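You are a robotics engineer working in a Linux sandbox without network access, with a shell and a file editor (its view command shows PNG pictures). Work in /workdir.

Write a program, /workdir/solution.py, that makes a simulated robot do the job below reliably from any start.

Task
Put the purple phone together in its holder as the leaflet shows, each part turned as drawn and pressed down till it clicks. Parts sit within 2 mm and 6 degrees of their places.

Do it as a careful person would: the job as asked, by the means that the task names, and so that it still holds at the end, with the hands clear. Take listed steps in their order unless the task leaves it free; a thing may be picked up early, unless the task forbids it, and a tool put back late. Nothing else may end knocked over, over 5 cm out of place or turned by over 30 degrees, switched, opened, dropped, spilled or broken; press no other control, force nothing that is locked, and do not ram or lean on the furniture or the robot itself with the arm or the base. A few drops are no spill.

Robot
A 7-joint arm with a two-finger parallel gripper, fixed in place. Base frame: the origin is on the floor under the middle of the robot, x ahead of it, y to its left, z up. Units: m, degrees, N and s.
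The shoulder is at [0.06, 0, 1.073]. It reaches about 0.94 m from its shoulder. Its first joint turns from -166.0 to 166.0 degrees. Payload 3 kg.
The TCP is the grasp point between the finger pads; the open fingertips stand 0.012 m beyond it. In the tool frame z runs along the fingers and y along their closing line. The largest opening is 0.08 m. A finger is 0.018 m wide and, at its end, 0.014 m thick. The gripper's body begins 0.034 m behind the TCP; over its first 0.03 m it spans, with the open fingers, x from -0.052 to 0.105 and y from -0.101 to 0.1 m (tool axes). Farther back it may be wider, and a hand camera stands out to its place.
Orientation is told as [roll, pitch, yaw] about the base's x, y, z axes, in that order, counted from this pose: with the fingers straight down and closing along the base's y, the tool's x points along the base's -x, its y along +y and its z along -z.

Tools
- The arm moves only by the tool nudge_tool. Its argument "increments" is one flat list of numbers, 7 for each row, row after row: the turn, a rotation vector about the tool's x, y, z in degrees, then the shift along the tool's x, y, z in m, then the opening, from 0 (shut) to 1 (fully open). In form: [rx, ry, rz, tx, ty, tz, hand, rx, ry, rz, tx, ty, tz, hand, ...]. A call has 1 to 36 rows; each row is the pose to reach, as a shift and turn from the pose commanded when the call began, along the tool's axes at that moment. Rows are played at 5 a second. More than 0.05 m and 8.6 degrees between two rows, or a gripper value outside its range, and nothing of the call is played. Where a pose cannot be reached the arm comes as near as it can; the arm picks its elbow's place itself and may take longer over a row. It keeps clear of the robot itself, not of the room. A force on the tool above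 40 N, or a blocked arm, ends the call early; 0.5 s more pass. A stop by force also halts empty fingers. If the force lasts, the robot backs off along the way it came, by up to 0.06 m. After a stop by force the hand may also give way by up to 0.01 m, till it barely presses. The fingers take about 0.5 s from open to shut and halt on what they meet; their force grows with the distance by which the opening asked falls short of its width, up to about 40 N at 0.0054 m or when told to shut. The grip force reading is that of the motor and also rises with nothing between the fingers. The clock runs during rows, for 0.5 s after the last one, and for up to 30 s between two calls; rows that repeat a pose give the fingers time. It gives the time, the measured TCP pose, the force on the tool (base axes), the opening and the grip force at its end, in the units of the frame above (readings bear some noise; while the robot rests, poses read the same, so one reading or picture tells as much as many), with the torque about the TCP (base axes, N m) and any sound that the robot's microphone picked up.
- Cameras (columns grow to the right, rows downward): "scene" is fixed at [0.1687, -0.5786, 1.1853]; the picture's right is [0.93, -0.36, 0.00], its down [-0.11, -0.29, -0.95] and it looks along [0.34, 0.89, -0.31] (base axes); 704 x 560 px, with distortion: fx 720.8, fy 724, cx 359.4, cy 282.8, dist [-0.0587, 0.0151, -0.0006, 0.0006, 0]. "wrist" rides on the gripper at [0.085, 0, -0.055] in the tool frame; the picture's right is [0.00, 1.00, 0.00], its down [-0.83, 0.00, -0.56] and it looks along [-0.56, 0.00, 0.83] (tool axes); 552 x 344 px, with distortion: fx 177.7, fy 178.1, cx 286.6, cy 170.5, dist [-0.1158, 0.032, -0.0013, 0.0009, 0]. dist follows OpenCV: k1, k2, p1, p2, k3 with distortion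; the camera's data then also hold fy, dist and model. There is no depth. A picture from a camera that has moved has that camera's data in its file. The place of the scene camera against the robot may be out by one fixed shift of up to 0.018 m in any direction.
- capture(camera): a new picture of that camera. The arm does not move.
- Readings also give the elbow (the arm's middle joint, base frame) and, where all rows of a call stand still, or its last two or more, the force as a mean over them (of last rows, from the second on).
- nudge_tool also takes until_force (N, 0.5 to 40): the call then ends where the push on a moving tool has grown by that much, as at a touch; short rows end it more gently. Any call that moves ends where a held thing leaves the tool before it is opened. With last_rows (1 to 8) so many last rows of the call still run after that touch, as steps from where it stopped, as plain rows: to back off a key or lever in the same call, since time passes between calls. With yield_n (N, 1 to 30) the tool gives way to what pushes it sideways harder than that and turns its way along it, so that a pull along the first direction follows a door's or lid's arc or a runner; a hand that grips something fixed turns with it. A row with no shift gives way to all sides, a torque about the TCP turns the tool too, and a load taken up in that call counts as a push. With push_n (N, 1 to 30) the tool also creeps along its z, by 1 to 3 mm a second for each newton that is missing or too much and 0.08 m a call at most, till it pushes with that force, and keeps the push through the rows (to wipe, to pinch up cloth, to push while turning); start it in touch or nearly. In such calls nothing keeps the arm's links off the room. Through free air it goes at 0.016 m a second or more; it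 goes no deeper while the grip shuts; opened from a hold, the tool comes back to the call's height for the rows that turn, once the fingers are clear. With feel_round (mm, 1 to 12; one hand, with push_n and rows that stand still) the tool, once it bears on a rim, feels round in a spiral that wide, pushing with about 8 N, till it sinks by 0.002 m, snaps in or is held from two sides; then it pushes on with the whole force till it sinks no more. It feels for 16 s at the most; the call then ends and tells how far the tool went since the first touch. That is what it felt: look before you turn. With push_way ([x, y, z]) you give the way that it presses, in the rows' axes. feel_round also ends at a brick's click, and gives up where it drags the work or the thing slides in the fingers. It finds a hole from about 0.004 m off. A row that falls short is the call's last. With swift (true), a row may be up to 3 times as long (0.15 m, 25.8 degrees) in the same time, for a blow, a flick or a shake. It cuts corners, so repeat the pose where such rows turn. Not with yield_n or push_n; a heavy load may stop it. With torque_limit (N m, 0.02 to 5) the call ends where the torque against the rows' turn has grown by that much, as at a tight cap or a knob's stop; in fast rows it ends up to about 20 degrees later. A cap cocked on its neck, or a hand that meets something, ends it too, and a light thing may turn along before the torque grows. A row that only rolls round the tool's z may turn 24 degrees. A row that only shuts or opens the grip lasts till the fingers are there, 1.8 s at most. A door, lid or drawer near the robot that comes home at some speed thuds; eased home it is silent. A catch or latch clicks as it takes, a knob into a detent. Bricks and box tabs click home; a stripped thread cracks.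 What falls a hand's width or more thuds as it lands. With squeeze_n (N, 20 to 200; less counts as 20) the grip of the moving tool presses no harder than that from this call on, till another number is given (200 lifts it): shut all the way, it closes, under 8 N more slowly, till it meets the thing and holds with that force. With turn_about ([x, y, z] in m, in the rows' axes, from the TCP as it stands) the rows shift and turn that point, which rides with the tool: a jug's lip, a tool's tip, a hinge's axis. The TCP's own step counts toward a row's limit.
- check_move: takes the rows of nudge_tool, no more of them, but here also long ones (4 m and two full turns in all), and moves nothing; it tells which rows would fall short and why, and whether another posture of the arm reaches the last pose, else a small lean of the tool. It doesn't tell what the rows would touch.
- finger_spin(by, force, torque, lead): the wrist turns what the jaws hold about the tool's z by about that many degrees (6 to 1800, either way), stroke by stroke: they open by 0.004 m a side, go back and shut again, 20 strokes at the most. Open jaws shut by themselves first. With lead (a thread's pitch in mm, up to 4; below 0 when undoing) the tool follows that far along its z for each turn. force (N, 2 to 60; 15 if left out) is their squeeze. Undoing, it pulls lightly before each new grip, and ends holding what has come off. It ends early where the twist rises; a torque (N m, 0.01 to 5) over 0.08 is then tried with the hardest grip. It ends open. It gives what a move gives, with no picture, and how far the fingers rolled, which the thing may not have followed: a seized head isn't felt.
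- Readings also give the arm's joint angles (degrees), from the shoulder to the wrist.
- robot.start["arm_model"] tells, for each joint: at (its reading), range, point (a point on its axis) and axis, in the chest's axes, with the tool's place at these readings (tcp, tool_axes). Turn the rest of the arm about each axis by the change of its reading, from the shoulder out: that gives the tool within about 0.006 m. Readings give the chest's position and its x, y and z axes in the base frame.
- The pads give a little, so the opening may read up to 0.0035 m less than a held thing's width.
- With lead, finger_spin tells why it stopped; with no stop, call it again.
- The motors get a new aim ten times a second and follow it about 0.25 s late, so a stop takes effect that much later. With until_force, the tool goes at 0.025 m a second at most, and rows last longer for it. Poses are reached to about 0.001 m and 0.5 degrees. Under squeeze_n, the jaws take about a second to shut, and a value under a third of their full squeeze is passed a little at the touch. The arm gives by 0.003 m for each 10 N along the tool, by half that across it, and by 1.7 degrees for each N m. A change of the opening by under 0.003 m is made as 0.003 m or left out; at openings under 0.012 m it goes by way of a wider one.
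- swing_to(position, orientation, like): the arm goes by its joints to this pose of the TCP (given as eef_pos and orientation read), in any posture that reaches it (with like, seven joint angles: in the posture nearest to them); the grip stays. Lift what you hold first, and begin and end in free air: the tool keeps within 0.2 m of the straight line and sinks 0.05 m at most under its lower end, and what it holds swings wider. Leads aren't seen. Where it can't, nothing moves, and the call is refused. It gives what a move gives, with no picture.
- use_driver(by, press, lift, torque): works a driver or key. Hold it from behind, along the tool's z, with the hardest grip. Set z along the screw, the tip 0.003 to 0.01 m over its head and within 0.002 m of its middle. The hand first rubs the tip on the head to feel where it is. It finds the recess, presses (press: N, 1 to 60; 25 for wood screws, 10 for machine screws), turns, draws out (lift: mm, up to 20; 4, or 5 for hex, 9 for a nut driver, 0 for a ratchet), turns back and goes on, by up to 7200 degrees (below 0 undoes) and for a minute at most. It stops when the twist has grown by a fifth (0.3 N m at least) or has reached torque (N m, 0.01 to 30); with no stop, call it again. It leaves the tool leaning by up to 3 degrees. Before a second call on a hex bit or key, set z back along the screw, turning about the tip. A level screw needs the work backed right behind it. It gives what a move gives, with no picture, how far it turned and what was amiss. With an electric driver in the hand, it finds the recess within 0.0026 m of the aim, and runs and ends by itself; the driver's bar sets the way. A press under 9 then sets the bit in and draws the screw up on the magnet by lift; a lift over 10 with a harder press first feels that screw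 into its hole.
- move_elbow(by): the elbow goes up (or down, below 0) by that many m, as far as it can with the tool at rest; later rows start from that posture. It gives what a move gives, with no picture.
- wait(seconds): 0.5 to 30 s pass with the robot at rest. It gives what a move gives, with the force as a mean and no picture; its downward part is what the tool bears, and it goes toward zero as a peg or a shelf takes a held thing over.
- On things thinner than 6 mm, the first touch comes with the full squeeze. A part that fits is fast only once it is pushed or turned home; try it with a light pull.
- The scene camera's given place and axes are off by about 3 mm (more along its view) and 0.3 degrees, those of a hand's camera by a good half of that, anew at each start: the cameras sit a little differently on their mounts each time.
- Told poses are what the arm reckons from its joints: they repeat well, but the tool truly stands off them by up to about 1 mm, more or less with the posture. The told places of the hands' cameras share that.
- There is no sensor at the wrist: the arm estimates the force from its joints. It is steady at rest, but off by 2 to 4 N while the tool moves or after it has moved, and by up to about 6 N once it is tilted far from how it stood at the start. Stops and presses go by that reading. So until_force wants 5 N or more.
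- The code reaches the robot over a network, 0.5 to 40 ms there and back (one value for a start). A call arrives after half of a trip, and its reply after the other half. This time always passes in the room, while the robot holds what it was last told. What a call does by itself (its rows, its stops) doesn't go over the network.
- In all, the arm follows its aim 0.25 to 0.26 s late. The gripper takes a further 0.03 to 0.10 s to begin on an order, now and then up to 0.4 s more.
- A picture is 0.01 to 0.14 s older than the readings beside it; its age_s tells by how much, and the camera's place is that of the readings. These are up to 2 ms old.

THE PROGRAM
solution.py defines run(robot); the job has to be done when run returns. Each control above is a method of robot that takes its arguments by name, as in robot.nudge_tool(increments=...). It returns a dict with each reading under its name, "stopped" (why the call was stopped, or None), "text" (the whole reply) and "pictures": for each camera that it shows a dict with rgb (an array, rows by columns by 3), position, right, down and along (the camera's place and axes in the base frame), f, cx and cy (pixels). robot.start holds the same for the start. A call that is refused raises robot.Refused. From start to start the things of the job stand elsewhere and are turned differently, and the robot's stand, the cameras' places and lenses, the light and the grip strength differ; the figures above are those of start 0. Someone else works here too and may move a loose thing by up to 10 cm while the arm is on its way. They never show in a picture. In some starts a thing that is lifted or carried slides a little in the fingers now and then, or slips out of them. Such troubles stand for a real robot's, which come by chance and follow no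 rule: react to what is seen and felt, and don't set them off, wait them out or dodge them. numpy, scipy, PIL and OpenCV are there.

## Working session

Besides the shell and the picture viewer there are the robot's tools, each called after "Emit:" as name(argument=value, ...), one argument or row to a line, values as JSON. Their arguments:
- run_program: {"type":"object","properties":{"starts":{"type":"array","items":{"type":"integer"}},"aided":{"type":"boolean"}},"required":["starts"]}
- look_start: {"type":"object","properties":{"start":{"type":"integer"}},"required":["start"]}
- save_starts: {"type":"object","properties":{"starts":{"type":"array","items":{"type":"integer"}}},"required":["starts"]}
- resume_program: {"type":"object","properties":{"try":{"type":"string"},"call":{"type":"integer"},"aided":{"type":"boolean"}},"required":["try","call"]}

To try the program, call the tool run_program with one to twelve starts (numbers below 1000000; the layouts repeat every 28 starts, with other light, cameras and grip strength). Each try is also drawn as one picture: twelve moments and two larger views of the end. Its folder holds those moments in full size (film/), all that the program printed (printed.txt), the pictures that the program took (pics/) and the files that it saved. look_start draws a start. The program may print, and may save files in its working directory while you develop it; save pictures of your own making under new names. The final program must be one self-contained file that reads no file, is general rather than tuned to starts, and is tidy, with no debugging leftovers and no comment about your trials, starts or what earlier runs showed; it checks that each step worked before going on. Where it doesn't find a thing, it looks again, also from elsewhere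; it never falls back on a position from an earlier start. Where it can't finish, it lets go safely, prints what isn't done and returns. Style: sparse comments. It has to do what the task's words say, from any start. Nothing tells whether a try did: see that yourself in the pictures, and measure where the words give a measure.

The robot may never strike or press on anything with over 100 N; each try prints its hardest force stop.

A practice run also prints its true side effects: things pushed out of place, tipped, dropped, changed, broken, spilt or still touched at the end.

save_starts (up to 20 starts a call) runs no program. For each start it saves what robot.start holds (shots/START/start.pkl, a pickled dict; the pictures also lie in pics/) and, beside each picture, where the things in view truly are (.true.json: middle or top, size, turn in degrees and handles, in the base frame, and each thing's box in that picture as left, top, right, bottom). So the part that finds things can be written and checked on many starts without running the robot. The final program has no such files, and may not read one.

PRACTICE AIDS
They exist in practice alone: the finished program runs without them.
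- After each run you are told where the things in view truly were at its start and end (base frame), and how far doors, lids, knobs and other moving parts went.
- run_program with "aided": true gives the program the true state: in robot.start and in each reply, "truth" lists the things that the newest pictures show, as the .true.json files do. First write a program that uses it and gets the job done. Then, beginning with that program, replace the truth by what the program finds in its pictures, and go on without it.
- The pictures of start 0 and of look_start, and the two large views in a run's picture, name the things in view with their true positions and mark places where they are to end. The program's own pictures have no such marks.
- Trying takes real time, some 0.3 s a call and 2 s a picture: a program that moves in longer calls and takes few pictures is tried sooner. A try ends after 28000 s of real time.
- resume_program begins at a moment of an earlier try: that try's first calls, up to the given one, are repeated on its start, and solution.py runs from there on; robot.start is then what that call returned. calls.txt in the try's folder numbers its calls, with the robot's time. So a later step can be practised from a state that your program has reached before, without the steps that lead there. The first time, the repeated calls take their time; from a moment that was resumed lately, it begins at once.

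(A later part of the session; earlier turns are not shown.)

```bash
cd /workdir; sed -n 1,330p src/p6*
```

```text
# ---------------------------------------------------------------- the job

CRUISE, CARRY = 20.0, 14.0  # heights of the fingertips in the phone's frame
CALIBRATION_VIEWS = [(-60, -25, 45), (-40, -32, 90), (40, -32, 90), (60, -25, 135), (85, 0, 180), (-10, 0, 180),
                     (60, 30, 225)]
PHONE_VIEWS = [(75, 0, 180), (0, 0, 180), (0, -40, 90)]
SEARCH_GRID = [(x, y) for x in range(-340, 400, 140) for y in (-110, 30)]
FIRMEST_PRESS = 31.0
STEEP = 85                     # the pitch of a hand that lies on its side
POST_PITCHES = range(-19, 28)  # those at which it clears the parts on the other posts
FOLLOW = 0.7                   # the share of the fingers' way that a dragged part goes along
ATTEMPTS = 60


@dataclass
class Grip:
    tool: np.ndarray
    width: float
    depth: float = 0.0      # how far the fingertips feel their way down beside a stray part
    grounded: bool = False  # they will meet the ground there
    usual: bool = True      # the part can go into the phone in this grip


@dataclass
class Drag:
    tool: np.ndarray        # the hand on the part
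    spin: np.ndarray        # a turn on the spot, made first
    direction: np.ndarray
    length: float           # how far the way is free
    longest: float          # how far the fingers can go before they slide off the part
    awkward: float

    def after(self, distance):
        return frame(*distance * self.direction) @ self.spin

    def cost(self, distance):
        return distance + (distance + 20) * self.awkward / 4


def righting(part, held):
    """The pitch of the hand at which to let a part go so that it ends face up, and how far up its face then points."""
    def upward(pitch):
        return (hand_at(0, 0, 0, 0, pitch) @ held)[2, 2]

    for pitches, enough in ((POST_PITCHES, 0.5 if part.is_card else 0.9), ((-20, 35), 0.55), ((STEEP,), -2)):
        pitch = max(pitches, key=upward)
        if upward(pitch) > enough:
            return pitch, upward(pitch)


def squared(part, held):
    """A part's pose in the tool's frame once the jaws have centred it and turned its sides to their own."""
    middle = frame(*part.body[:2], (part.body[5] + part.body[6]) / 2)
    sides = np.r_[held[:3, :3].T, -held[:3, :3].T]
    turn, _ = Rotation.align_vectors([(0, 1, 0)], [sides[sides[:, 1].argmax()]])
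    x, _, z = (held @ middle)[:3, 3]
    return twist([x, 0, z, *(turn * Rotation.from_matrix(held[:3, :3])).as_rotvec(degrees=True)]) @ inv(middle)


def lowered(part, held, tool, spot, ground):
    """The tool, shifted to hold the part just over a spot, and to keep the fingers off the ground."""
    corners = apply(tool @ held, np.r_[part.footprint, part.footprint + (0, 0, part.body[6])])
    x, y, _ = spot[:3, 3] - apply(tool @ held, (0, 0, part.body[6] / 2))
    return frame(x, y, max(spot[2, 3] + 0.5 - corners[:, 2].min(), ground + 1 - lowest_tip(tool))) @ tool


class Job:
    def __init__(self, robot):
        self.robot, self.arm = robot, Arm(robot)
        self.mount = np.eye(4)
        self.phone = frame(450, 200, BENCH_GUESS)
        self.mats, self.homes = {}, {}
        self.levels = {name: [] for name in MATS}
        self.left = list(STEPS)
        self.misses = []   # where the fingers have failed to get hold of the part whose turn it is
        self.perch = None  # the post on which that part should be standing
        self.earlier = []  # views of the room as it was before that part was touched
        self.exposure = 1.0
        self.edge = None   # a spot on the table's front edge
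        self.dragged_to = None

    # ---- getting about

    def raised(self, tool, height=CRUISE):
        return frame(z=max(0.0, self.phone[2, 3] + height - lowest_tip(tool))) @ tool

    def rise(self, height=CRUISE):
        above = self.raised(self.arm.aim, height)
        if above[2, 3] > self.arm.aim[2, 3] + 2:
            self.arm.move(above, pace=10, rest=0, touching=self.arm.width < 1 or self.arm.gap > 0)

    def travel(self, tool, gap):
        """Takes the empty hand to a pose, or to above it if it lies below the cruising height."""
        self.rise()
        self.arm.gap = min(gap, 80)
        self.arm.move(self.raised(tool))

    def look_from(self, tool, gap=80):
        self.travel(within_reach(self.raised(tool)), gap)
        reply = self.robot.capture(camera="wrist")
        keep(self, reply["pictures"]["wrist"])  #D
        view = View(reply["pictures"]["wrist"], self.mount)
        view.hide_hand(self.arm.pose, self.arm.width)
        return view

    def overhead(self, spot, size):
        """A pose from which the camera looks down on all that lies within `size` of a spot."""
        tool = self.raised(spot @ camera_over(-15 - 0.4 * size, 0, 0.6 * size, 0))
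        if stretch(tool) > REACH or abs(winding(tool)) > 130:
            pitch = 20 if stretch(tool) > REACH - 60 else 0
            tool = frame(*spot[:3, 3], azimuth(spot) + 160) @ hand_at(57, 0, 0.7 * size, 0, pitch)
        return tool

    # ---- the work place

    def survey(self, spot):
        return self.look_from(spot @ camera_over(0, -170, 260, 90))

    def first_views(self):
        yield View(self.robot.start["pictures"]["scene"])
        for bearing in (30, 65, 0, 100):
            yield self.survey(frame(yaw=bearing) @ frame(600, 0, BENCH_GUESS + 20, -90))

    def find_holder(self):
        for guess, likely in map(between_mats, self.first_views()):
            log("guess", xyz(guess), likely)  #D
            if likely > 0.12:
                view = self.survey(guess)
                pose, _ = search([view], HOLDER, guess, 100, np.arange(-30, 31, 3), None, 2.5)
                self.phone, score = refine([view], HOLDER, pose, [5, 5, 0, 0, 0, 3])
                log("survey", xyz(self.phone), score)  #D
                if score > 0.45:
                    return
        raise Trouble("the holder was not found")

    def touch_pad(self):
        spot = self.phone @ hand_at(0, 0, 0, 90)
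        self.travel(spot, 0)
        self.arm.move(self.raised(spot, 6), pace=5)
        if not self.arm.feel_down(self.phone[2, 3] - 15, step=1.5, force=7):
            raise Trouble("the holder's pad was not felt")
        self.phone = at_height(self.phone, lowest_tip(self.arm.pose) + 0.2)

    def calibrate(self):
        """Finds the holder and the camera's true place on the hand from views all round the holder."""
        def seen_by(view, guess):
            return inv(view.pose @ twist(guess[6:])) @ self.phone @ twist(guess[:6])

        for height in (38, 50):
            views = [self.look_from(self.phone @ camera_over(x, y, height, heading))
                     for x, y, heading in CALIBRATION_VIEWS]
            values, score = fit(views, HOLDER, seen_by, [5, 5, 0, 0, 0, 2, 3, 3, 3, 0.3, 0.3, 0.3], (5.0, 2.5, 0.7))
            self.phone, self.mount = self.phone @ twist(values[:6]), self.mount @ twist(values[6:])
            log("calibrated", xyz(self.phone), values, score)  #D
            if score > 0.3:
                return
        raise Trouble("the holder could not be measured")

    def find_mat(self, name):
        known = [self.mats[name]] if name in self.mats else []
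        around = self.mats.get(name, self.phone @ frame(240 if name == "small" else -230, -30, POST_TOP))
        for stand in (self.phone, around):
            view = self.survey(stand)
            found = [search([view], laid_mat(name, parts), around, 160, np.arange(-44, 45, 2), "table", 3)
                     for parts in (self.left, self.left[1:])]
            fits = [refine([view], [MATS[name]], guess, [5, 5, 0, 0, 0, 3])
                    for guess in known + [pose for pose, likely in found if likely > 0.5]]
            pose, score = max(fits, key=lambda result: result[1], default=(None, 0))
            log(name, [s for _, s in found], pose is not None and xyz(inv(self.phone) @ pose), score)  #D
            if score > 0.35:
                self.mats[name] = pose
                return
        if not known:
            raise Trouble(f"the mat with the {name} parts was not found")

    def find_table_edge(self, spot):
        """Finds the table's front edge in line with a spot, where the green of its top ends."""
        strip, ticks = self.phone @ frame((inv(self.phone) @ spot)[0, 3], -250, TABLE), np.arange(-90, 90, 0.5)
        photo, seen = self.look_from(strip @ camera_over(30, 40, 0, 180)).from_above(strip, ticks)
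        counts = seen & (abs(ticks) < 35) & (blur(np.float32(is_blue(photo)), 6) < 0.02)
        green = np.ma.array(photo @ [-1, 2, -1], mask=~counts).mean(1).filled(np.nan)
        rises = np.nan_to_num(np.convolve(green, [1] * 6 + [0] + [-1] * 6, "same") / 6)[6:-6]
        log("  edge", ticks[rises.argmax() + 6] - 250, rises.max(), np.sort(rises)[-14])  #D
        if rises.max() > 8:
            self.edge = strip @ frame(0, ticks[rises.argmax() + 6])

    def post(self, part):
        x, y, turn = part.rest
        return self.mats[part.mat] @ self.homes.get(part.name, frame(x, y, 0, turn))

    def seat(self, part):
        return self.phone @ frame(*part.seat)

    def relief(self, posts=True):
        """All that stands on the table, other than the part whose turn it is."""
        things = [(pose, [MATS[name]]) for name, pose in self.mats.items()] + [(self.phone, HOLDER)]
        things += [(self.post(part), post_under(part)) for part in STEPS if posts]
        things += [(self.post(part), part.shape) for part in self.left[1:]]
        things += [(self.seat(part), part.shape) for part in STEPS if part not in self.left]
        things += [(self.phone, BAY_GUIDES)] * (STEPS[0] not in self.left)
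        things += [(self.edge, [slab(900, 100, 0, -10, "", y=-51)])] * (self.edge is not None)
        return Relief(things, self.phone[2, 3] + TABLE)

    # ---- finding a part

    def find_on_post(self, part, post):
        gap = round(part.width) + 5
        view = self.look_from(self.overhead(post @ frame(yaw=part.grip[3]), part.size), gap)
        pose, score = search([view], part.shape, post, 12, np.arange(-9, 10, 3), "mat", max(0.5, part.size / 60))
        log("  search", xyz(inv(post) @ pose), score)  #D
        if score < 0.38 or apart(pose, post) > 7:
            return None
        views = [view, self.look_from(self.usual_grip(part, pose), gap)]
        pose, score = refine(views, part.shape, pose, [2, 2, 1, 0, 0, 4])
        log("  refine", xyz(inv(post) @ pose), score, truth(self, part, pose))  #D
        if score < 0.13 or apart(pose, post) > 7 or abs(pose[2, 3] - post[2, 3]) > 2.5:
            return None
        self.levels[part.mat].append(pose[2, 3])
        pose = at_height(pose, np.median(self.levels[part.mat] + [post[2, 3]] * 2))
        self.homes.setdefault(part.name, inv(self.mats[part.mat]) @ pose)
        return pose

    def lookouts(self, part):
        """Two spots from which the part's whole way to the phone is in view."""
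        if part.mat == "large":
            return [self.phone @ frame(-20, -20, POST_TOP), frame(*self.post(part)[:3, 3], yaw_of(self.phone))]
        return [self.phone @ frame(20, -60, POST_TOP), self.mats["small"] @ frame(-20, -80)]

    def overviews(self, spots):
        return [self.look_from(self.overhead(spot @ frame(0, -25, 0, 90), 150)) for spot in spots]

    def swarm(self, skin, views, spot, reach):
        room = self.relief(posts=False)
        witnesses = [Witness(view, skin, spot, reach + skin.size + 8, room, self.earlier, self.exposure)
                     for view in views]
        return Swarm(skin, witnesses, self.relief(), self.arm.dice)

    def readings(self, part, views, pose, middle):
        """Poses that fit much the same outline: the one found, the face turned down, and the face's pattern up."""
        step, centred = max(0.5, part.size / 45), pose @ frame(*middle)
        turned = centred @ twist([0, 0, 0, 180, 0, 0])
        up, down = sorted((centred, turned), key=tilt_of)
        yield pose
        if part.size < 30:
            yield (turned if 50 < tilt_of(pose) < 130 else down) @ frame(*-middle)
        planes = [up] * int(8 < tilt_of(up) < 50) + [levelled(up) @ frame(z=z) for z in (-3, -1.5, 0, 1.5)]
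        turns = np.arange(-180, 180, 6) if part.size < 30 else np.arange(-6, 7, 2)
        yield max((search(views, part.shape, plane @ frame(*-middle), 4 + part.size / 8, turns, None, step)
                   for plane in planes), key=lambda found: found[1])[0]

    def polish(self, part, views, pose, relief):
        """Lays the part's edges onto the views; gives its pose and how well edges and pattern agree."""
        lying, rough = part.lying_at(pose)
        tilted, _ = refine(views, lying.shape, rough, [2, 2, 2, 7, 7, 5], scales=(3.0, 1.5, 0.7))
        under = relief.under(apply(tilted, lying.footprint))
        flat = np.ptp(under) == 0 and abs(tilted[2, 3] - under.max()) < 3
        if flat or tilt_of(tilted) < 6:
            fitted, edges = refine(views, lying.shape, levelled(tilted), [2, 2, 2, 0, 0, 3])
        else:
            fitted, edges = refine(views, lying.shape, tilted, [1, 1, 1, 2, 2, 2], scales=(0.7,))
        face = 0.3 if lying.tumbled else search(views, part.shape, fitted, 1, (0,), None, max(0.5, part.size / 45))[1]
        if flat:
            fitted = at_height(fitted, under.max())
        self.feat = edges, face, flat  #D
        return fitted @ inv(rough) @ pose, 0.8 * edges + 0.45 * (face - 0.3)

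    def inspect(self, part, skin, spot, wide_views):
        """A close look from three sides at what may be the part; gives how sure that is, and its pose."""
        spot, reach = frame(*spot[:3, 3], yaw_of(self.phone)), 8 + 0.6 * part.size
        views = [self.look_from(self.overhead(spot @ frame(yaw=180), 1.5 * part.size + 12))]
        views += [self.look_from(spot @ frame(yaw=heading) @ camera_over(-45 - 0.5 * part.size, 0, 8 + part.size, 0))
                  for heading in (135, 45)]
        swarm = self.swarm(skin, views + wide_views, spot, reach)
        found = [(0.0, swarm.search(spot, reach, 5000))]
        self.feats = []  #D
        for guess in self.readings(part, views, found[0][1], skin.middle):
            pose, agreement = self.polish(part, views, guess, swarm.relief)
            found.append((swarm.rate(pose) + agreement, pose))
            self.feats.append((pose, swarm.rate(pose), *self.feat, guess, swarm.rate(guess)))  #D
            log("    reading", xyz(inv(self.phone) @ pose), tilt_of(pose), "R", swarm.rate(guess), swarm.rate(pose), "S F", *self.feat)  #D
        return max(found, key=lambda reading: reading[0])

    def on_bench(self, spot):
        """Whether a spot is in this kit's part of the table, short of the leaflet and of the other kits."""
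        x, y, _ = (inv(self.phone) @ spot)[:3, 3]
        return x > -370 and y < 220

    def sightings(self, part, skin, views, around, reach):
        """Places that look like the part in wide views, likeliest first."""
        swarm, spots = self.swarm(skin, views, around, reach), []
        peaks = [peak for witness in swarm.witnesses for peak in witness.peaks(part.size)]
        for spot, _ in sorted(peaks, key=lambda peak: -peak[1]):
            fresh = all(apart(spot, other) > 4 + part.size for other in spots)
            if fresh and apart(spot, around) < reach and self.on_bench(spot):
                spots.append(spot @ frame(yaw=yaw_of(self.phone)))
        poses = sorted((swarm.search(spot, 4 + 0.6 * part.size, 1200) for spot in spots[:10]), key=swarm.rate)[::-1]
        log("  sightings", [(*xyz(inv(self.phone) @ p)[:2].round().tolist(), round(swarm.rate(p), 2)) for p in poses[:5]], truth(self, part, self.phone))  #D
        return [(pose @ frame(*skin.middle), swarm.rate(pose)) for pose in poses]

    def leads(self, part, skin, wide_views):
        """Places worth a close look: what the wide views show, where the part was or belongs, then the whole table."""
        last = self.arm.last_shut @ TIP
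        seen = self.sightings(part, skin, wide_views, self.phone, 480)
        yield from [spot for spot, likely in seen[:4] if likely > 0.1]
        yield from (at_height(spot, self.phone[2, 3]) for spot in (last, self.post(part), self.seat(part)))
        yield from [spot for spot, _ in seen[:7]]
        grid = [self.phone @ frame(x, y, POST_TOP) for x, y in SEARCH_GRID]
        for area in sorted(grid, key=lambda area: apart(area, last)):
            seen = self.sightings(part, skin, self.overviews([area]), area, 120)
            yield from [spot for spot, likely in seen[:2] if likely > 0.25]

    def hunt(self, part):
        """Finds a part that is not on its post; gives how it lies and its pose."""
        skin, expected, self.dragged_to = Skin(part.shape), self.dragged_to, None
        self.find_mat("small")
        if expected is not None:
            score, pose = self.inspect(part, skin, expected, [])
            log("  weighed", score, tilt_of(pose), truth(self, part, frame(*apply(pose, skin.middle), yaw_of(pose))))  #D
            if score > 0.6:
                return part.lying_at(pose)
        self.find_mat("large")
        wide_views = self.overviews(self.lookouts(part))
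        best, best_score, tried = None, 0.2, []
        for lead in self.leads(part, skin, wide_views):
            if all(apart(lead, other) > 8 + 0.6 * part.size for other in tried):
                tried.append(lead)
                score, pose = self.inspect(part, skin, lead, wide_views)
                score -= 0.15 * sum(apart(pose, miss) < 5 + part.size / 2 for miss in self.misses)
```

```bash
cd /workdir; sed -n 331,660p src/p6*
```

```text
                log("  weighed", score, tilt_of(pose), truth(self, part, frame(*apply(pose, skin.middle), yaw_of(pose))))  #D
                if score > best_score:
                    best, best_score = pose, score
                if best_score > max(0.75 - 0.07 * len(tried), 0.35):
                    break
        if best is None:
            raise Trouble(f"the {part.name} was not found")
        return part.lying_at(best)

    # ---- handling a part

    def usual_grip(self, part, pose):
        """The hand upright if the arm reaches that far, else leaning as little as will do."""
        x, y, z, heading = part.grip
        leeway = 33 if part.width > 60 else 0
        tools = [pose @ hand_at(x - leeway * pitch / 24, y, z, heading, pitch)
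                 for pitch in sorted(range(-24, 25, 3), key=abs)]
        tool = min(tools, key=lambda tool: max(stretch(tool), REACH))
        if leeway and stretch(tool) > FULL_REACH:  # by its near end, and higher so as to clear the holder's guides
            tool = pose @ hand_at(56, y, 1.7, heading, -24)
        return tool

    def grip_choices(self, part, pose):
        """Ways to stand the fingers astride a stray part, level with its top, each with what speaks against it."""
        x, y, *sides, _, _, top, _ = part.body
        if tilt_of(pose) < 1 and not part.tumbled:
            yield frame(z=top - part.grip[2]) @ self.usual_grip(part, pose), part.width, 0.0
        far = stretch(levelled(pose) @ hand_at(0, 0, top, 0)) > REACH - part.size
        awry = tilt_of(pose @ twist(part.upright)) > 25
        pitches = (0, -12, -24, 24) if far else (0, -15, 24) if awry else (0,)
        for heading, pitch in product((0, 90, 180, 270), pitches):
            length, width = sides[::-1] if heading % 180 else sides
            most = min(length / 2 + (6 if part.is_card else 4.5), 36)
            roll = np.clip(np.degrees(np.arcsin((pose @ frame(yaw=heading))[2, 1])), -14, 14)
            for shift, share in product(np.linspace(-most, most, 15), (0, 0.4, 0.7, 1) if abs(roll) > 4 else (0,)):
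                inner = np.clip(shift + 7 * np.sign(pitch), min(2 - length / 2, 0), max(length / 2 - 2, 0))
                spot = levelled(pose @ frame(x, y, top, heading) @ frame(inner)) @ twist([0, 0, 0, share * roll, 0, 0])
                tool = spot @ hand_at(0, 0, 0, 0, pitch) @ frame(inner - shift)
                cost = 0.6 + (shift / most) ** 2 + abs(pitch) / 40
                if awry:
                    release, upward = righting(part, inv(tool) @ pose @ twist(part.upright))
                    cost -= 2 * (upward > 0.1) + 3 * max(upward, 0) + (release in POST_PITCHES)
                if width < 70:
                    yield tool, width, cost

    def free_grip(self, part, pose, relief, daring=0.0):
        """The grip on a stray part in which the fingers reach furthest down its sides; `daring` varies the choice."""
        best, best_score = None, -np.inf
        for tool, width, cost in self.grip_choices(part, pose):
            soles, wide_soles = (apply(tool, sole_points(width + 5, margin)) for margin in (1.2, 4))
            x, y, _ = apply(inv(pose), soles).T
            if abs(winding(tool)) > 135 or stretch(tool) > FULL_REACH or any(
                    outline_distance(x, y, layer).min() < 0 for layer in part.shape if layer[5] == 0):
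                continue
            sink = width / 2 * abs((inv(tool) @ pose)[1, 2])
            wanted = min(part.body[6] - (-2 if part.tumbled else part.grip[2]), 15 - 2 * sink)
            bite, safe_bite = (min(relief.clearance(points) - sink, wanted) for points in (soles, wide_soles))
            score = min(bite, 3) + 0.3 * np.clip(safe_bite, 0, 3) - cost - 0.1 * sink
            score += daring * self.arm.dice.random()
            if score > best_score and bite > (2.3 if part.is_card else 0.6):
                best_score = score
                best = Grip(tool @ frame(z=bite + sink), width, bite + 2 * sink, bite < wanted, cost == 0)
        return best

    def drags(self, part, pose, relief):
        """Straight ways to drag the part under the shut fingers, as far as it has room and does not tip."""
        square = self.mats[part.mat] if pose[2, 3] > relief.table + 2 and apart(pose, self.phone) > 120 else self.phone
        top, outline = levelled(pose @ frame(*part.body[:2], part.body[6])), apply(pose, part.footprint)
        sunk, soles = np.minimum(outline[:, 2] - relief.under(outline), 0), sole_points(0, 1.5)
        for bearing in yaw_of(square) + np.arange(0, 360, 45):
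            course = frame(*top[:3, 3], bearing)
            steps = np.arange(300)[:, None, None] * course[:3, 0]
            tips = relief.under(top[:3, 3] + 1.7 * course[:3, 0] + steps)[:, 0] < relief.under(top[:3, 3]) - 1
            for turn in {0, wrap(bearing - yaw_of(pose), 180) * part.is_card}:
                spin = top @ frame(yaw=turn) @ inv(top)
                moved = apply(spin, outline) + steps
                ends = tips | (moved[..., 2] - relief.under(moved) < sunk - 1).any(1)
                for ahead, aside, heading in product((0, -5, 5, -9, 9), (0, -3, 3, -7, 7, -11, 11), range(0, 360, 90)):
                    tool = course @ hand_at(ahead, aside, 0, heading)
                    sweep = [top @ frame(yaw=-share * turn) @ inv(top) @ tool for share in (1, 0.7, 0.35, 0)]
                    if stretch(tool) < FULL_REACH and all(
                            abs(winding(hand)) < 130 and relief.clearance(apply(hand, soles)) > -0.1 for hand in sweep):
                        fingers = apply(tool, soles) + steps
                        length = np.r_[ends | (relief.under(fingers) > top[2, 3] + 0.1).any(1), True].argmax()
                        askew = abs(wrap(bearing - yaw_of(pose) - turn, 180)) / 20 + heading % 180 / 4
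                        awkward = ahead ** 2 / 8 + (aside ** 2 / 2 + askew) * (1 if part.is_card else 0.2)
                        yield Drag(sweep[0], spin, course[:3, 0], length, 36 - 2.8 * ahead, awkward)

    def choose_drag(self, part, pose, relief):
        """The shortest drag to where the part can be gripped, a card over an edge; else one towards open ground."""
        def room(drag, distance):
            middle = (drag.after(FOLLOW * distance) @ pose)[:3, 3]
            return np.mean(relief.under(middle + flat_grid(np.arange(-24, 25, 3))) < middle[2] + 1)

        def can_grip(drag, distance):
            moved = drag.after(distance) @ pose
            if not part.is_card:
                moved = at_height(levelled(moved), np.median(relief.under(apply(moved, part.footprint))))
            return self.free_grip(part, moved, relief) is not None

        ways = {}
        for drag in sorted(self.drags(part, pose, relief), key=lambda drag: drag.awkward):
            same_way = ways.setdefault((*drag.direction, *drag.spin[0]), [])
            same_way += [drag] * all(drag.length > other.length for other in same_way)
        plans = []
        for drag in sum(ways.values(), []):
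            goals = [drag.length] if part.is_card else range(4, min(drag.length, 32), 4)
            if (goal := next((goal for goal in goals if can_grip(drag, goal)), None)) is not None:
                plans.append((drag.cost(goal), drag, goal if part.is_card else min(goal + 8, drag.length)))
            plans += [(1200 - 900 * room(drag, goal) + 0.3 * drag.cost(goal), drag, goal)
                      for goal in range(6, min(drag.length - 2, 33), 4)]
        if not plans:
            raise Trouble(f"there is no room for the fingers beside the {part.name}")
        _, drag, goal = min(plans, key=lambda plan: plan[0] * self.arm.dice.uniform(0.9, 1.1))
        log("  drag", _, goal, yaw_of(drag.spin), drag.awkward, inv(self.phone)[:2, :3] @ drag.direction)  #D
        return drag, min(goal, drag.longest)

    def make_room(self, part, pose, relief):
        arm, (drag, distance) = self.arm, self.choose_drag(part, pose, relief)
        self.travel(drag.tool, 0)
        arm.move(frame(z=3 + part.size * np.sin(np.radians(tilt_of(pose)))) @ drag.tool, pace=5, until_force=8)
        arm.feel_down(lowest_tip(drag.tool) - 3, step=0.5, force=1.8)
        down = at_height(arm.aim, arm.pose[2, 3] - 1)
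        arm.move(down, drag.after(0) @ down, drag.after(distance) @ down, pace=0.7, touching=True)
        self.dragged_to = None if arm.stopped else drag.after(FOLLOW * distance) @ pose
        self.rise()
        log("  slid", "to", xyz(inv(self.phone) @ drag.after(distance) @ pose), truth(self, part, drag.after(distance) @ pose))  #D

    def pick(self, part, pose, grip):
        """Grips the part and lifts it; returns the pose of its own frame in the tool's."""
        arm = self.arm
        above = grip.tool @ frame(z=-grip.depth - 1.5) if grip.depth else grip.tool
        self.travel(grip.tool @ frame(z=-20) if grip.depth else above, round(grip.width) + 5)
        gently = 11 <= grip.width < 30 and not grip.grounded
        if gently:
            arm.trim_fingers(grip.width + 5.27)
        if grip.depth:
            arm.move(above, pace=3, until_force=8)
        arm.settle(above, 0.4)
        if grip.depth:
            gently &= not arm.feel_down(lowest_tip(grip.tool) + (-2 if grip.grounded else 0.4))
            log("  felt", lowest_tip(arm.pose) - lowest_tip(grip.tool), gently)  #D
            if lowest_tip(arm.pose) - lowest_tip(grip.tool) > (1 if part.is_card else max(2.5, grip.depth / 2)):
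                raise Trouble(f"the fingers do not get down beside the {part.name}")
            if part.is_card and gently:  # right up to the edge that it overhangs
                arm.move(arm.aim @ frame(np.clip((inv(arm.pose) @ pose)[0, 3], -2, 2)), pace=1, touching=True)
        # A thin part is easily kicked over, so the jaws first stop just short of it.
        if gently:
            arm.stroke(arm.width - 5)
        w1 = arm.width  #D
        arm.set_fingers(0)
        log("  gripped", grip.width, arm.width, w1, truth(self, part, pose))  #D
        if not -2.6 - 0.004 * tilt_of(pose) * grip.width < arm.width - grip.width < 1.5:
            raise Trouble(f"the {part.name} is not held by its sides")
        held = squared(part, inv(arm.pose) @ pose) @ twist(part.upright)
        self.rise(CARRY + part.size * np.sin(np.radians(tilt_of(pose))))
        return held

    def route(self, part, held):
        """Stops that keep a small part over clear ground: between the posts, then along the front of the holder."""
        if part.size > 30:
            return []
        mat, (x, y, turn), stops = self.mats[part.mat], part.rest, []
        round_front = part.seat[0] < 40
        if apart(self.arm.aim @ held, self.post(part)) < 10 and (x > -60 or round_front):
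            lane = min(y + 26, 21)
            way_out = next((row for row in (21, -30) if row <= lane + 1 and (
                not round_front or (inv(self.phone) @ mat @ frame(-120, row))[1, 3] < -65)), -82)
            column = min(x - 15, -54)
            stops = [mat @ frame(*place, 0, turn) for place in (
                (x - 15, lane), (column, lane), (column, way_out), (-125 if round_front else -100, way_out))]
        if round_front and apart(self.arm.aim @ held, self.seat(part)) > 90:
            stops.append(self.phone @ frame(part.seat[0], -80))
        return [stop @ inv(held) for stop in stops]

    def carry(self, *stops):
        height = max(CARRY, lowest_tip(self.arm.aim) - self.phone[2, 3])
        self.arm.move(*[frame(z=self.phone[2, 3] + height - lowest_tip(stop)) @ stop for stop in stops], pace=24)

    def place(self, part, held):
        tool = self.raised(self.seat(part) @ frame(z=1.4) @ inv(held), part.floor)
        if part.is_card:
            soles = apply(tool, sole_points(self.arm.width + 5, 1))
            tool = frame(z=max(0.5 - self.relief().clearance(soles), 0)) @ tool
        self.carry(*self.route(part, held), tool)
        log("  held", self.arm.width, truth(self, part, self.arm.pose @ held))  #D
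        self.arm.settle(tool, 0.22, part.size)
        log("  release", self.arm.width, xyz(inv(self.seat(part)) @ self.arm.pose @ held))  #D
        self.let_go()
        log("  placed", truth(self, part, self.seat(part)))  #D

    def put_down(self, part, held, pitch):
        """Puts a part on its post, or on the large post that has room for any, to be gripped anew."""
        post = self.post(STEPS[0] if part.mat == "large" else part)
        tool = hand_at(0, 0, 0, yaw_of(post @ inv(held)), pitch)
        turn = min(sorted(range(-180, 180, 10), key=abs),
                   key=lambda turn: max(abs(winding(frame(*post[:3, 3], turn) @ tool)), 135))
        tool = within_reach(lowered(part, held, frame(yaw=turn) @ tool, post, post[2, 3] - 8))
        self.carry(tool)
        self.arm.move(tool, pace=4, touching=True, until_force=10)
        self.let_go()
        self.perch = post @ frame(yaw=turn)
        log("  put back", pitch, truth(self, part, self.perch))  #D

    def turn_over(self, part, held, pitch):
        """Sets a tumbled part down leaning so that it falls face up, or lets it roll out of a hand on its side."""
        spot = self.mats["small"] @ frame(-65, 21) if part.is_card else self.phone @ frame(45, -112, TABLE)
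        if pitch == STEEP:
            upright, tipped, low = (spot @ hand_at(0, 0, z, 160, p) for z, p in ((70, 0), (90, STEEP), (56, STEEP)))
        else:
            low = lowered(part, held, spot @ hand_at(0, 0, 0, 90, pitch), spot @ frame(z=1), spot[2, 3])
            upright, tipped = spot @ hand_at(0, 0, 45, 90), frame(z=30) @ low
        self.carry(upright)
        self.arm.move(upright, tipped)
        try:
            self.arm.move(low, pace=5, touching=True, until_force=10)
            self.arm.set_fingers(self.arm.width + 12)
        finally:
            self.arm.move(tipped, upright, pace=15)
        log("  turned over", pitch, truth(self, part, self.phone))  #D

    def let_go(self):
        self.arm.set_fingers(max(12.5, self.arm.width + 5))
        self.rise()

    def press(self, part):
        """Presses with the shut fingers till the part clicks; tells whether it is home."""
        spot = self.phone @ hand_at(*part.press, part.grip[3])
        self.travel(spot, 0)
        self.arm.set_fingers(0)
        for wary in (True,) * 6 + (False,):
            if not self.arm.bear_down(spot, 5 if part is STEPS[0] else FIRMEST_PRESS, wary):
                break
        proud = lowest_tip(self.arm.pose) - lowest_tip(spot)
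        self.rise()
        return self.check_chassis(proud) if part is STEPS[0] else self.arm.clicked

    def check_chassis(self, proud):
        """The chassis has no catch: it is home when it lies flat on the pad, and then it tells the phone's place."""
        views = [self.look_from(self.phone @ camera_over(x, y, CRUISE, heading)) for x, y, heading in PHONE_VIEWS]
        pose, score = refine(views, CHASSIS_MARKS, self.phone, [2, 2, 1, 0, 0, 1])
        offset = untwist(inv(self.phone) @ pose)
        log("phone", offset, score, proud)  #D
        if score < 0.3 or proud > 1 or np.abs(offset).max() > 1.8:
            return False
        self.phone = at_height(pose, self.phone[2, 3])
        return True

    def put_in(self, part, held):
        self.place(part, held)
        return self.arm.clicked or self.press(part)

    def advance(self, part, attempt, before):
        """Brings the part a step nearer to its place from wherever it lies; tells whether it is home."""
        perch, self.perch = self.perch, None
        standing = None if perch is None else self.find_on_post(part, perch)
        lying, pose = self.hunt(part) if standing is None else (part, standing)
        if not self.earlier:
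            for view in before:
                view.hide(lying.shape, pose)
            self.earlier = before
        if standing is not None and stretch(tool := self.usual_grip(part, pose)) <= FULL_REACH:
            return self.put_in(part, self.pick(part, pose, Grip(tool, part.width)))
        if part.is_card and pose[2, 3] < self.phone[2, 3] + TABLE + 1.5:
            self.find_table_edge(pose)
        relief = self.relief()
        grip = self.free_grip(lying, pose, relief, 0.7 * min(max(attempt - 1, 0), 3))
        seated = not lying.tumbled and apart(pose, self.seat(part)) < 1.2 and tilt_of(pose) < 8
        if seated and (attempt % 3 == 1 or grip is None):
            return self.press(part)
        if grip is None:
            self.make_room(lying, pose, relief)
            return False
        log("  free grip", untwist(inv(pose) @ grip.tool @ TIP @ twist([0, 0, 0, 0, 180, 0])), grip.width, grip.depth, grip.grounded, "U" if grip.usual else "")  #D
        self.misses.append(pose)
        held = self.pick(lying, pose, grip)
        self.misses.pop()
        seating = self.seat(part) @ inv(held)
        if grip.usual or part.is_card and tilt_of(seating) > 176 and abs(winding(seating)) < 135:
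            return self.put_in(part, held)
        pitch, _ = righting(part, held)
        (self.put_down if pitch in POST_PITCHES else self.turn_over)(part, held, pitch)
        return False

    def install(self, part):
        log(part.name)  #D
        post, problem = self.post(part), "it would not go home"
        before = self.overviews(self.lookouts(part))
        self.earlier, self.exposure = [], before[1].exposure
        self.perch, self.misses, self.arm.last_shut, self.arm.clicked = post, [], post, False
        for attempt in range(ATTEMPTS):
            try:
                if self.advance(part, attempt, before):
                    return
            except Trouble as trouble:
                log("  TROUBLE", trouble, truth(self, part, self.phone))  #D
                problem = trouble
                self.let_go()
                if self.arm.clicked:
                    return
        raise Trouble(problem)

    def run(self):
        try:
            self.find_holder()
            self.touch_pad()
            self.calibrate()
            for name in MATS:
                self.find_mat(name)
            for part in STEPS:
                self.install(part)
                self.left.remove(part)
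        except (Trouble, self.robot.Refused) as trouble:
            print(f"Stopped: {trouble}. Not fitted: {', '.join(part.name for part in self.left)}.")
        self.let_go()
        self.arm.move(frame(z=150) @ within_reach(self.arm.aim), touching=True)


def run(robot):
    Job(robot).run()
```

```bash
cd /workdir; cat dev.py; cat summ.py; ls runs | tail -14; ls runs/066_start114 runs/066_start114/*|head -40; for s in 112 113 114 115 116 117 118 119 120 121 122 123; do echo == $s; awk '/back shell$/{f=1} /camera bezel$/{f=0} f' runs/066_start$s/log.txt | grep -v reading | cut -c1-220 | head -14; done
```

```text
import pickle,json,time,glob,sys
for f in sorted(glob.glob('/workdir/src/p[0-9]*.py')): exec(compile(open(f).read(),f,'exec'))
np.set_printoptions(precision=2,suppress=True,linewidth=170)
def xyz(T): return np.r_[T[:3,3],yaw_of(T)]
def load(run,want=lambda d:True):
    out=[]
    with open(glob.glob(f'/workdir/runs/{run}*')[0]+'/pics.pkl','rb') as f:
        while True:
            try: d=pickle.load(f)
            except EOFError: return out
            if not want(d): continue
            v=View(d['pic'],d['mount']); v.hide_hand(d['tool'],d['width']); v.__dict__.update({k:d[k] for k in d if k!='pic'}); out.append(v)
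def outline(im,v,shape,pose,z,off=(0,0),col=(255,0,255)):
    for x,y,a,b,r,foot,top,_ in shape:
        t=np.radians(np.arange(0,360,15)+7.5); pts=np.c_[x+np.sign(np.cos(t))*(a/2-r)+r*np.cos(t),y+np.sign(np.sin(t))*(b/2-r)+r*np.sin(t),t*0+top]
        pts=np.concatenate([np.linspace(p,q,4) for p,q in zip(pts,np.roll(pts,-1,0))])
        uv=(v.pixels(apply(inv(v.pose)@pose,pts))-off+.5)*z-.5; cv2.polylines(im,[np.int32(uv*16)],True,col,1,cv2.LINE_AA,4)
def tile(v,crop=(0,0,552,344),z=1.5,over=(),label=None):
    im=cv2.resize(v.rgb[crop[1]:crop[3],crop[0]:crop[2]],None,fx=z,fy=z,interpolation=cv2.INTER_CUBIC); im=(255*np.clip(im/255,0,1)**(1/1.5)).astype(np.uint8).copy()
    for shape,pose in over: outline(im,v,shape,pose,z,crop[:2])
    cv2.putText(im,label or v.tag,(4,14),0,0.5,(255,255,0),1); return im
def sheet(ims,n=2,out='tmp/sheet.png'):
    ims=list(ims)
    while len(ims)%n: ims.append(ims[0]*0)
    cv2.imwrite(out,np.vstack([np.hstack(ims[k:k+n]) for k in range(0,len(ims),n)])[...,::-1])
PART={p.name:p for p in STEPS}

def tr(v,name):
    t=[t for t in v.truth or [] if t['name'].endswith(name)]
    return frame(*np.array(t[0]['centre'])*1000,t[0]['yaw']) if t else None
def first(n,kind):
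    seen={}
    def want(d):
        if kind not in d['tag']: return False
        seen[d['tag']]=seen.get(d['tag'],0)+1; return seen[d['tag']]<=n
    return want
def log(*a): print(*[round(float(x),2) if isinstance(x,(float,np.floating)) else x for x in a])
def truth(*a): return ''
def job(v,name):
    J=Job.__new__(Job); J.phone,J.mats,J.homes,J.left=v.phone,v.mats,{},STEPS[[p.name for p in STEPS].index(name):]
    class A: dice=np.random.default_rng(0)
    J.arm=A; return J
def cases():
    for k,o in enumerate(pickle.load(open('/workdir/tmp/set.pkl','rb'))): o['k']=k; yield o
def views_of(o):
    out=[]
    for d in o['views']:
        v=View(d['pic'],d['mount']); v.hide_hand(d['tool'],d['width']); v.__dict__.update({k:d[k] for k in d if k!='pic'}); out.append(v)
    return out
def crop(v,p,h,px=170,label='',over=()):
    u=np.int32(v.pixels(apply(inv(v.pose),p))); u=np.clip(u,h,[552-h,344-h])
    return cv2.resize(tile(v,(u[0]-h,u[1]-h,u[0]+h,u[1]+h),z=px/2/h,label=label,over=over),(px,px))
import sys,re,glob,numpy as np
def blocks(path):
    out=[]
    for l in open(path):
        m=re.match(r'\s*\d+ ([a-z][a-z ]+)$',l.rstrip())
        if m: out.append([m[1],[]])
        elif out: out[-1][1].append(l.rstrip()[5:].strip())
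    return out
def T(l):
    m=re.search(r'T<(.*)>',l); return m[1] if m else ''
def short(lines):
    s=[]
    for l in lines:
        w=(l.split() or [""])[0]
        if l.startswith('TROUBLE'):
            why=next((v for k,v in (('INJ','inj'),('left the tool','SLIP'),('no room','noroom'),('not found','notfound'),('its sides','notheld'),('force','FORCE'),('get down','nodown'),('reach','reach')) if k in l),l[8:30])
            s.append(why+('@'+re.sub(r'\.\d','',T(l)) if why in('inj','SLIP','notheld','FORCE') else ''))
        elif w=='weighed':
            t=T(l).split(); sc,tl=map(float,l.split()[1:3]); s.append(('?' if not t else '+' if np.hypot(float(t[0]),float(t[1]))<2.5 else '-')+'%.0f'%(100*sc)+('t%.0f'%tl if tl>5 else '')+('!' if t and abs(tl-int(t[4][1:]))>30 and np.hypot(float(t[0]),float(t[1]))<6 else ''))
        elif w=='free': s.append('g'+l.split(']')[1].split()[1][:3]+('U' if l.endswith('U') else ''))
        elif w=='put': s.append('back'+l.split()[2]+'('+re.sub(r'\.\d','',T(l))+')')
        elif w=='press': s.append('CLICK' if 'True' in l else 'noclick')
        elif w in('GIVEUP','CRASH','gave'): s.append(w)
        elif 'passed its limit' in l and w=='>>': s.append('40N')
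        elif w=='turned': s.append('turn'+l.split()[2]+'@'+re.sub(r'\.\d','',T(l)))
        elif w=='slid': s.append('slid@'+re.sub(r'\.\d','',T(l)))
    return ' '.join(s)
if __name__=='__main__':
    for d in sorted(glob.glob(f'runs/{sys.argv[1]}*')):
        print('==',d)
        for name,lines in blocks(d+'/log.txt'):
            if len(sys.argv)>2:
                if sys.argv[2] in name: print('\n'.join(l[:200] for l in lines if not re.match('settle|small|large|release',l))[:int(sys.argv[3]) if len(sys.argv)>3 else 2500])
            elif short(lines) not in('CLICK','noclick' if name=='chassis' else ''): print(name[:8],short(lines)[:700])
065_start3
065_start7
066_start112
066_start113
066_start114
066_start115
066_start116
066_start117
066_start118
066_start119
066_start120
066_start121
066_start122
066_start123
runs/066_start114/calls.txt
runs/066_start114/film.png
runs/066_start114/log.txt
runs/066_start114/pics.pkl
runs/066_start114/printed.txt
runs/066_start114/solution.py

runs/066_start114:
calls.txt
film
film.png
log.txt
pics
pics.pkl
printed.txt
solution.py

runs/066_start114/film:
00_0s.png
01_68s.png
02_100s.png
03_160s.png
04_248s.png
05_378s.png
06_520s.png
07_712s.png
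08_879s.png
09_1089s.png
10_1283s.png
11_1544s.png

runs/066_start114/pics:
000_scene.json
000_scene.png
000_wrist.json
000_wrist.png
002_wrist.json
002_wrist.png
018_wrist.json
018_wrist.png
== 112
 576 back shell
 580   search [0.   2.58 0.   0.  ] 0.96
 582   refine [ 0.17  2.77 -0.14  0.  ] 0.32 T<>
 583    settle 1 [ 0.07 -0.09 -0.07 -0.05  0.   -0.11] 0.72
 583   gripped 66 65.6 71.0 T<>
 585   held 65.6 T<>
 586    settle 1 [-0.67 -0.41 -1.56 -0.03 -0.1   0.15] 4.73
 586   release 65.6 [ 0.01  0.48  3.17 -0.12]
 587   placed T<>
 598    >> None snap [] [-4.7, -1.4, 24.5] [48.9, 47.2, -17.9, 97.1, 21.2, 38.3, -70.5]
 598   press True 1.6/0 0.7/0 0.7/0 0.5/2 0.5/3 0.4/4 0.4/5 0.4/7 0.3/8 0.3/10 0.2/13 0.2/16 -0.0/20 -1.2/24
== 113
 586 back shell
 590   search [-1.29  1.29  0.   -0.  ] 0.96
 592   refine [-1.27  1.15  0.2   0.05] 0.37 T<>
 593    settle 1 [ 0.2   0.16  0.1  -0.01 -0.2  -0.11] -0.57
 593   gripped 66 65.8 70.8 T<>
 595   held 65.8 T<>
 598    settle 4 [-0.15  0.02 -0.49  0.   -0.    0.02] 0.39
 598   release 65.8 [-0.1  -0.02  1.9  -0.02]
 598   placed T<>
 608    >> None snap [] [-0.4, -3.3, 22.9] [50.2, 45.1, -22.4, 103.0, 26.4, 36.8, -77.6]
 608   press True 1.9/1 0.7/0 0.7/0 0.6/2 0.6/3 0.5/5 0.5/6 0.5/6 0.4/8 0.3/12 0.2/14 0.4/17 -1.0/22
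== 114
 603 back shell
 607   search [-1.29  2.58  0.   -0.  ] 0.96
 609   refine [-0.94  2.51 -0.1   0.05] 0.39 T<>
 610    settle 1 [ 0.08  0.25 -0.19  0.01  0.1   0.03] 2.37
 610   gripped 66 65.5 70.9 T<>
 612   held 65.5 T<>
 613    settle 1 [-0.72 -0.62 -1.32 -0.3  -0.1   0.01] 4.73
 613   release 65.5 [-0.14  0.5   2.97  0.11]
 614   placed T<>
 625   press False 0.9/-0 1.0/-1 0.7/1 0.7/2 0.6/4 0.6/4 0.5/6 0.5/8 0.4/10 0.4/13 0.1/15 -0.1/21 -0.2/24 -0.3/31
 629 small [0.8914385437965393, 0.8914385437965393] [244.75 -19.8   -2.8    5.59] 0.84
 632 large [0.714641273021698, 0.9006197452545166] [-221.59  -25.1    -2.8     8.9 ] 0.87
 635   sightings [(-2.0, -1.0, 0.06), (-231.0, 67.0, -0.04), (-230.0, 71.0, -0.07)] T<>
 646   weighed 0.0 0.3 T<>
== 115
 576 back shell
 580   search [-1.29  2.58  0.   -0.  ] 0.96
 582   refine [-0.99  2.73 -0.08  0.08] 0.35 T<>
 583    settle 2 [ 0.49  0.07  0.29  0.28  0.1  -0.05] -0.61
 583   gripped 66 65.6 71.0 T<>
 585   held 65.6 T<>
 586    settle 1 [-0.88 -0.21 -1.47  0.29  0.    0.2 ] 5.27
 586   release 65.6 [-0.2   0.43  3.1  -0.3 ]
 587   placed T<>
 598    >> None snap [] [-3.8, 0.1, 25.0] [42.8, 43.1, -14.4, 103.7, 17.5, 35.0, -72.1]
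 598   press True 1.6/-1 0.8/0 0.8/-0 0.7/2 0.7/2 0.6/4 0.6/4 0.6/6 0.5/7 0.4/10 0.3/13 0.4/16 0.3/20 -0.9/25
== 116
 550 back shell
 553   search [0.   2.58 0.   0.  ] 0.95
 555   refine [-0.68  2.69  0.49  0.03] 0.34 T<>
 556    settle 3 [-0.23  0.14  0.29 -0.13  0.   -0.33] -1.27
 557   gripped 66 65.6 71.0 T<>
 559   held 65.6 T<>
 560    settle 1 [-0.42 -0.95 -1.55 -0.32 -0.1  -0.06] 2.25
 560   release 65.6 [0.15 0.8  3.06 0.17]
 560   placed T<>
 569    >> stopped in row 3: the force on the tool passed its limit at  None [] [-0.1, 0.9, 5.1] [86.6, 38.4, -11.7, 111.8, 14.1, 30.6, -69.8]
 569   gave False 1.0/2 1.0/4 0.9/6 0.9/6 0.9/7 0.8/11 0.8/13 0.7/17 0.6/23 0.5/29 0.8/36
 577   press False 0.7/2 0.7/2 0.6/5 0.6/5 0.5/7 0.5/10 0.4/12 0.3/17 0.3/20 0.3/26 0.2/32
 581 small [0.8835394978523254, 0.8835394978523254] [218.57 -45.26  -2.8  -12.12] 0.81
 585 large [0.7130718231201172, 0.8948355913162231] [-224.48  -15.96   -2.8     8.37] 0.87
== 117
 615 back shell
 619   search [-0.    1.29  0.    0.  ] 0.95
 621   refine [-0.22  1.74  0.02 -0.07] 0.15 T<>
 622    settle 1 [-0.03  0.1   0.32  0.19 -0.1   0.21] -0.67
 622   gripped 66 65.4 71.3 T<>
 623    >> stopped in row 2: the held thing left the tool; the commande None [] [1.3, -0.3, 0.4] [-88.2, -79.7, 140.4, 43.0, 69.1, 67.0, -94.8]
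 623   TROUBLE stopped in row 2: the held thing left the tool; the commanded pose is now the measured one T<>
 624    >> None None ["uld meet the robot's body; short by 0.021 m and 7.0 degrees)"] [1.6, 1.1, -1.8] [-45.3, -39.6, 114.3, 107.5, 44.1, 55.6, -20.1]
 627 small [0.49565744400024414, 0.49565744400024414] [234.41 -67.8   -2.8   -0.54] 0.89
 630 large [0.8595296144485474, 0.5685399770736694] [-202.02  -24.17   -2.8    13.35] 0.76
 634   sightings [(-225.0, 71.0, 1.23)] T<>
 644   weighed 1.92 0.0 T<>
 644   free grip [ 53.48   0.     2.24  37.42  -0.   176.07] 66 6.2 False U
 648    settle 4 [ 0.02 -0.3   0.39  0.06  0.1   0.14] 0.34
== 118
 653 back shell
 657   search [-1.29  3.88  0.    0.  ] 0.95
 658   refine [-1.46  4.27  0.07  0.1 ] 0.15 T<>
 660    settle 4 [-0.13  0.41 -0.3  -0.1   0.1   0.01] 0.59
 660   gripped 66 65.6 71.0 T<>
 662   held 65.6 T<>
 664    settle 4 [ 0.03  0.08 -0.32 -0.11  0.1  -0.05] 2.96
 664   release 65.6 [ 0.14 -0.12  1.66  0.07]
 665   placed T<>
 673    >> None snap [] [-2.3, -1.4, 23.1] [88.1, 45.2, -16.6, 100.4, 19.8, 36.7, -74.5]
 673   press True 1.1/0 0.7/2 0.7/2 0.7/3 0.6/5 0.6/7 0.4/9 0.4/10 0.3/14 0.2/16 0.1/21 -0.8/24
== 119
 578 back shell
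 582   search [0. 0. 0. 0.] 0.95
 583   refine [-0.43  0.29  0.2   0.  ] 0.33 T<>
 585    settle 4 [ 0.39 -0.01  0.08 -0.07 -0.2   0.28] -0.97
 585   gripped 66 65.8 71.0 T<>
 587   held 65.8 T<>
 588    settle 1 [-0.59 -0.51 -1.45  0.42  0.1   0.04] 1.74
 588   release 65.8 [ 0.07  0.7   2.9  -0.21]
 589   placed T<>
 599    >> None snap [] [-2.7, -4.2, 22.1] [78.6, 47.8, -13.2, 94.2, 15.6, 39.4, -77.6]
 599   press True 0.9/0 0.5/1 0.5/2 0.5/3 0.4/5 0.4/5 0.4/6 0.3/8 0.3/9 0.1/13 -0.0/16 -0.1/20 -1.0/23
== 120
 597 back shell
 602   search [-1.29  1.29  0.   -0.  ] 0.95
 604   refine [-1.07  1.7   0.53  0.07] 0.24 T<>
 604    settle 2 [-0.18 -0.19  0.14 -0.29 -0.4  -0.32] 0.07
 605   gripped 66 65.6 70.8 T<>
 607   held 65.6 T<>
 611    settle 5 [-0.18  0.1  -0.26 -0.39  0.3   0.02] 1.55
 611   release 65.6 [-0.05 -0.2   1.58  0.08]
 612   placed T<>
 620    >> None snap [] [-2.9, -1.0, 24.9] [88.9, 39.1, -13.9, 111.4, 17.0, 30.9, -71.6]
 620   press True 1.1/2 0.6/3 0.6/3 0.6/4 0.5/6 0.5/8 0.4/10 0.3/13 0.2/16 -0.1/21 -1.1/25
== 121
 698 back shell
 702   search [-1.29  2.58  0.    0.  ] 0.95
 704   refine [-1.8   2.04  0.07  0.13] 0.22 T<>
 705    settle 4 [-0.23 -0.26 -0.54  0.02 -0.    0.11] 0.49
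 705   gripped 66 65.5 70.7 T<>
 707   held 65.5 T<>
 711    settle 4 [ 0.12  0.08 -0.03 -0.14 -0.2  -0.18] 3.6
 711   release 65.5 [ 0.08 -0.17  1.47  0.2 ]
 711   placed T<>
 721    >> None snap [] [-0.7, -2.7, 24.5] [87.3, 45.0, -15.8, 100.5, 18.7, 36.8, -74.0]
 721   press True 0.6/-0 0.7/-0 0.4/1 0.4/3 0.3/4 0.3/4 0.5/6 0.4/8 0.3/9 0.2/13 0.1/16 0.0/20 -1.0/24
== 122
 609 back shell
 614   search [ 0.  0.  0. -0.] 0.95
 616   refine [-0.26  0.51  0.39  0.  ] 0.34 T<>
 616    settle 1 [ 0.25 -0.22  0.15  0.01 -0.1   0.06] 0.51
 617   gripped 66 65.5 70.9 T<>
 618   held 65.5 T<>
 619    settle 1 [ 0.09  0.    0.15 -0.    0.2  -0.04] -0.02
 619   release 65.5 [ 0.11 -0.01  1.21  0.04]
 620   placed T<>
 631    >> None snap [] [-3.4, -3.4, 25.0] [41.9, 43.2, -13.8, 103.3, 16.6, 35.2, -71.7]
 631   press True 1.5/0 0.7/-0 0.8/-0 0.5/1 0.5/2 0.5/2 0.4/4 0.4/6 0.4/6 0.2/8 0.2/11 0.1/13 -0.0/17 -0.1/20 -1.3/25
== 123
 571 back shell
 575   search [0.   2.58 0.   0.  ] 0.95
 577   refine [-0.65  2.66  0.41  0.08] 0.13 T<>
 581 small [0.894277811050415, 0.894277811050415] [222.39 -65.5   -2.8    1.36] 0.79
 584 large [0.872120201587677, 0.5509296655654907] [-201.75  -65.97   -2.8     1.23] 0.8
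 588   sightings [(-207.0, 34.0, 1.37), (-207.0, -166.0, 0.08)] T<>
 598   weighed 2.05 0.0 T<>
 598   free grip [ 22.83   0.    -0.7   28.16  -0.   177.78] 66 6.2 False U
 602    settle 3 [ 0.02 -0.31  0.25 -0.09  0.2   0.02] 0.3
 605   felt 0.39 False
 606   gripped 66 65.7 71.1 T<>
 607   held 65.7 T<>
 617    settle 10 [-0.17 -0.16 -0.41 -0.07  0.1  -0.22] 5.05
 617   release 65.7 [-0.01  0.05  1.79  0.23]
```

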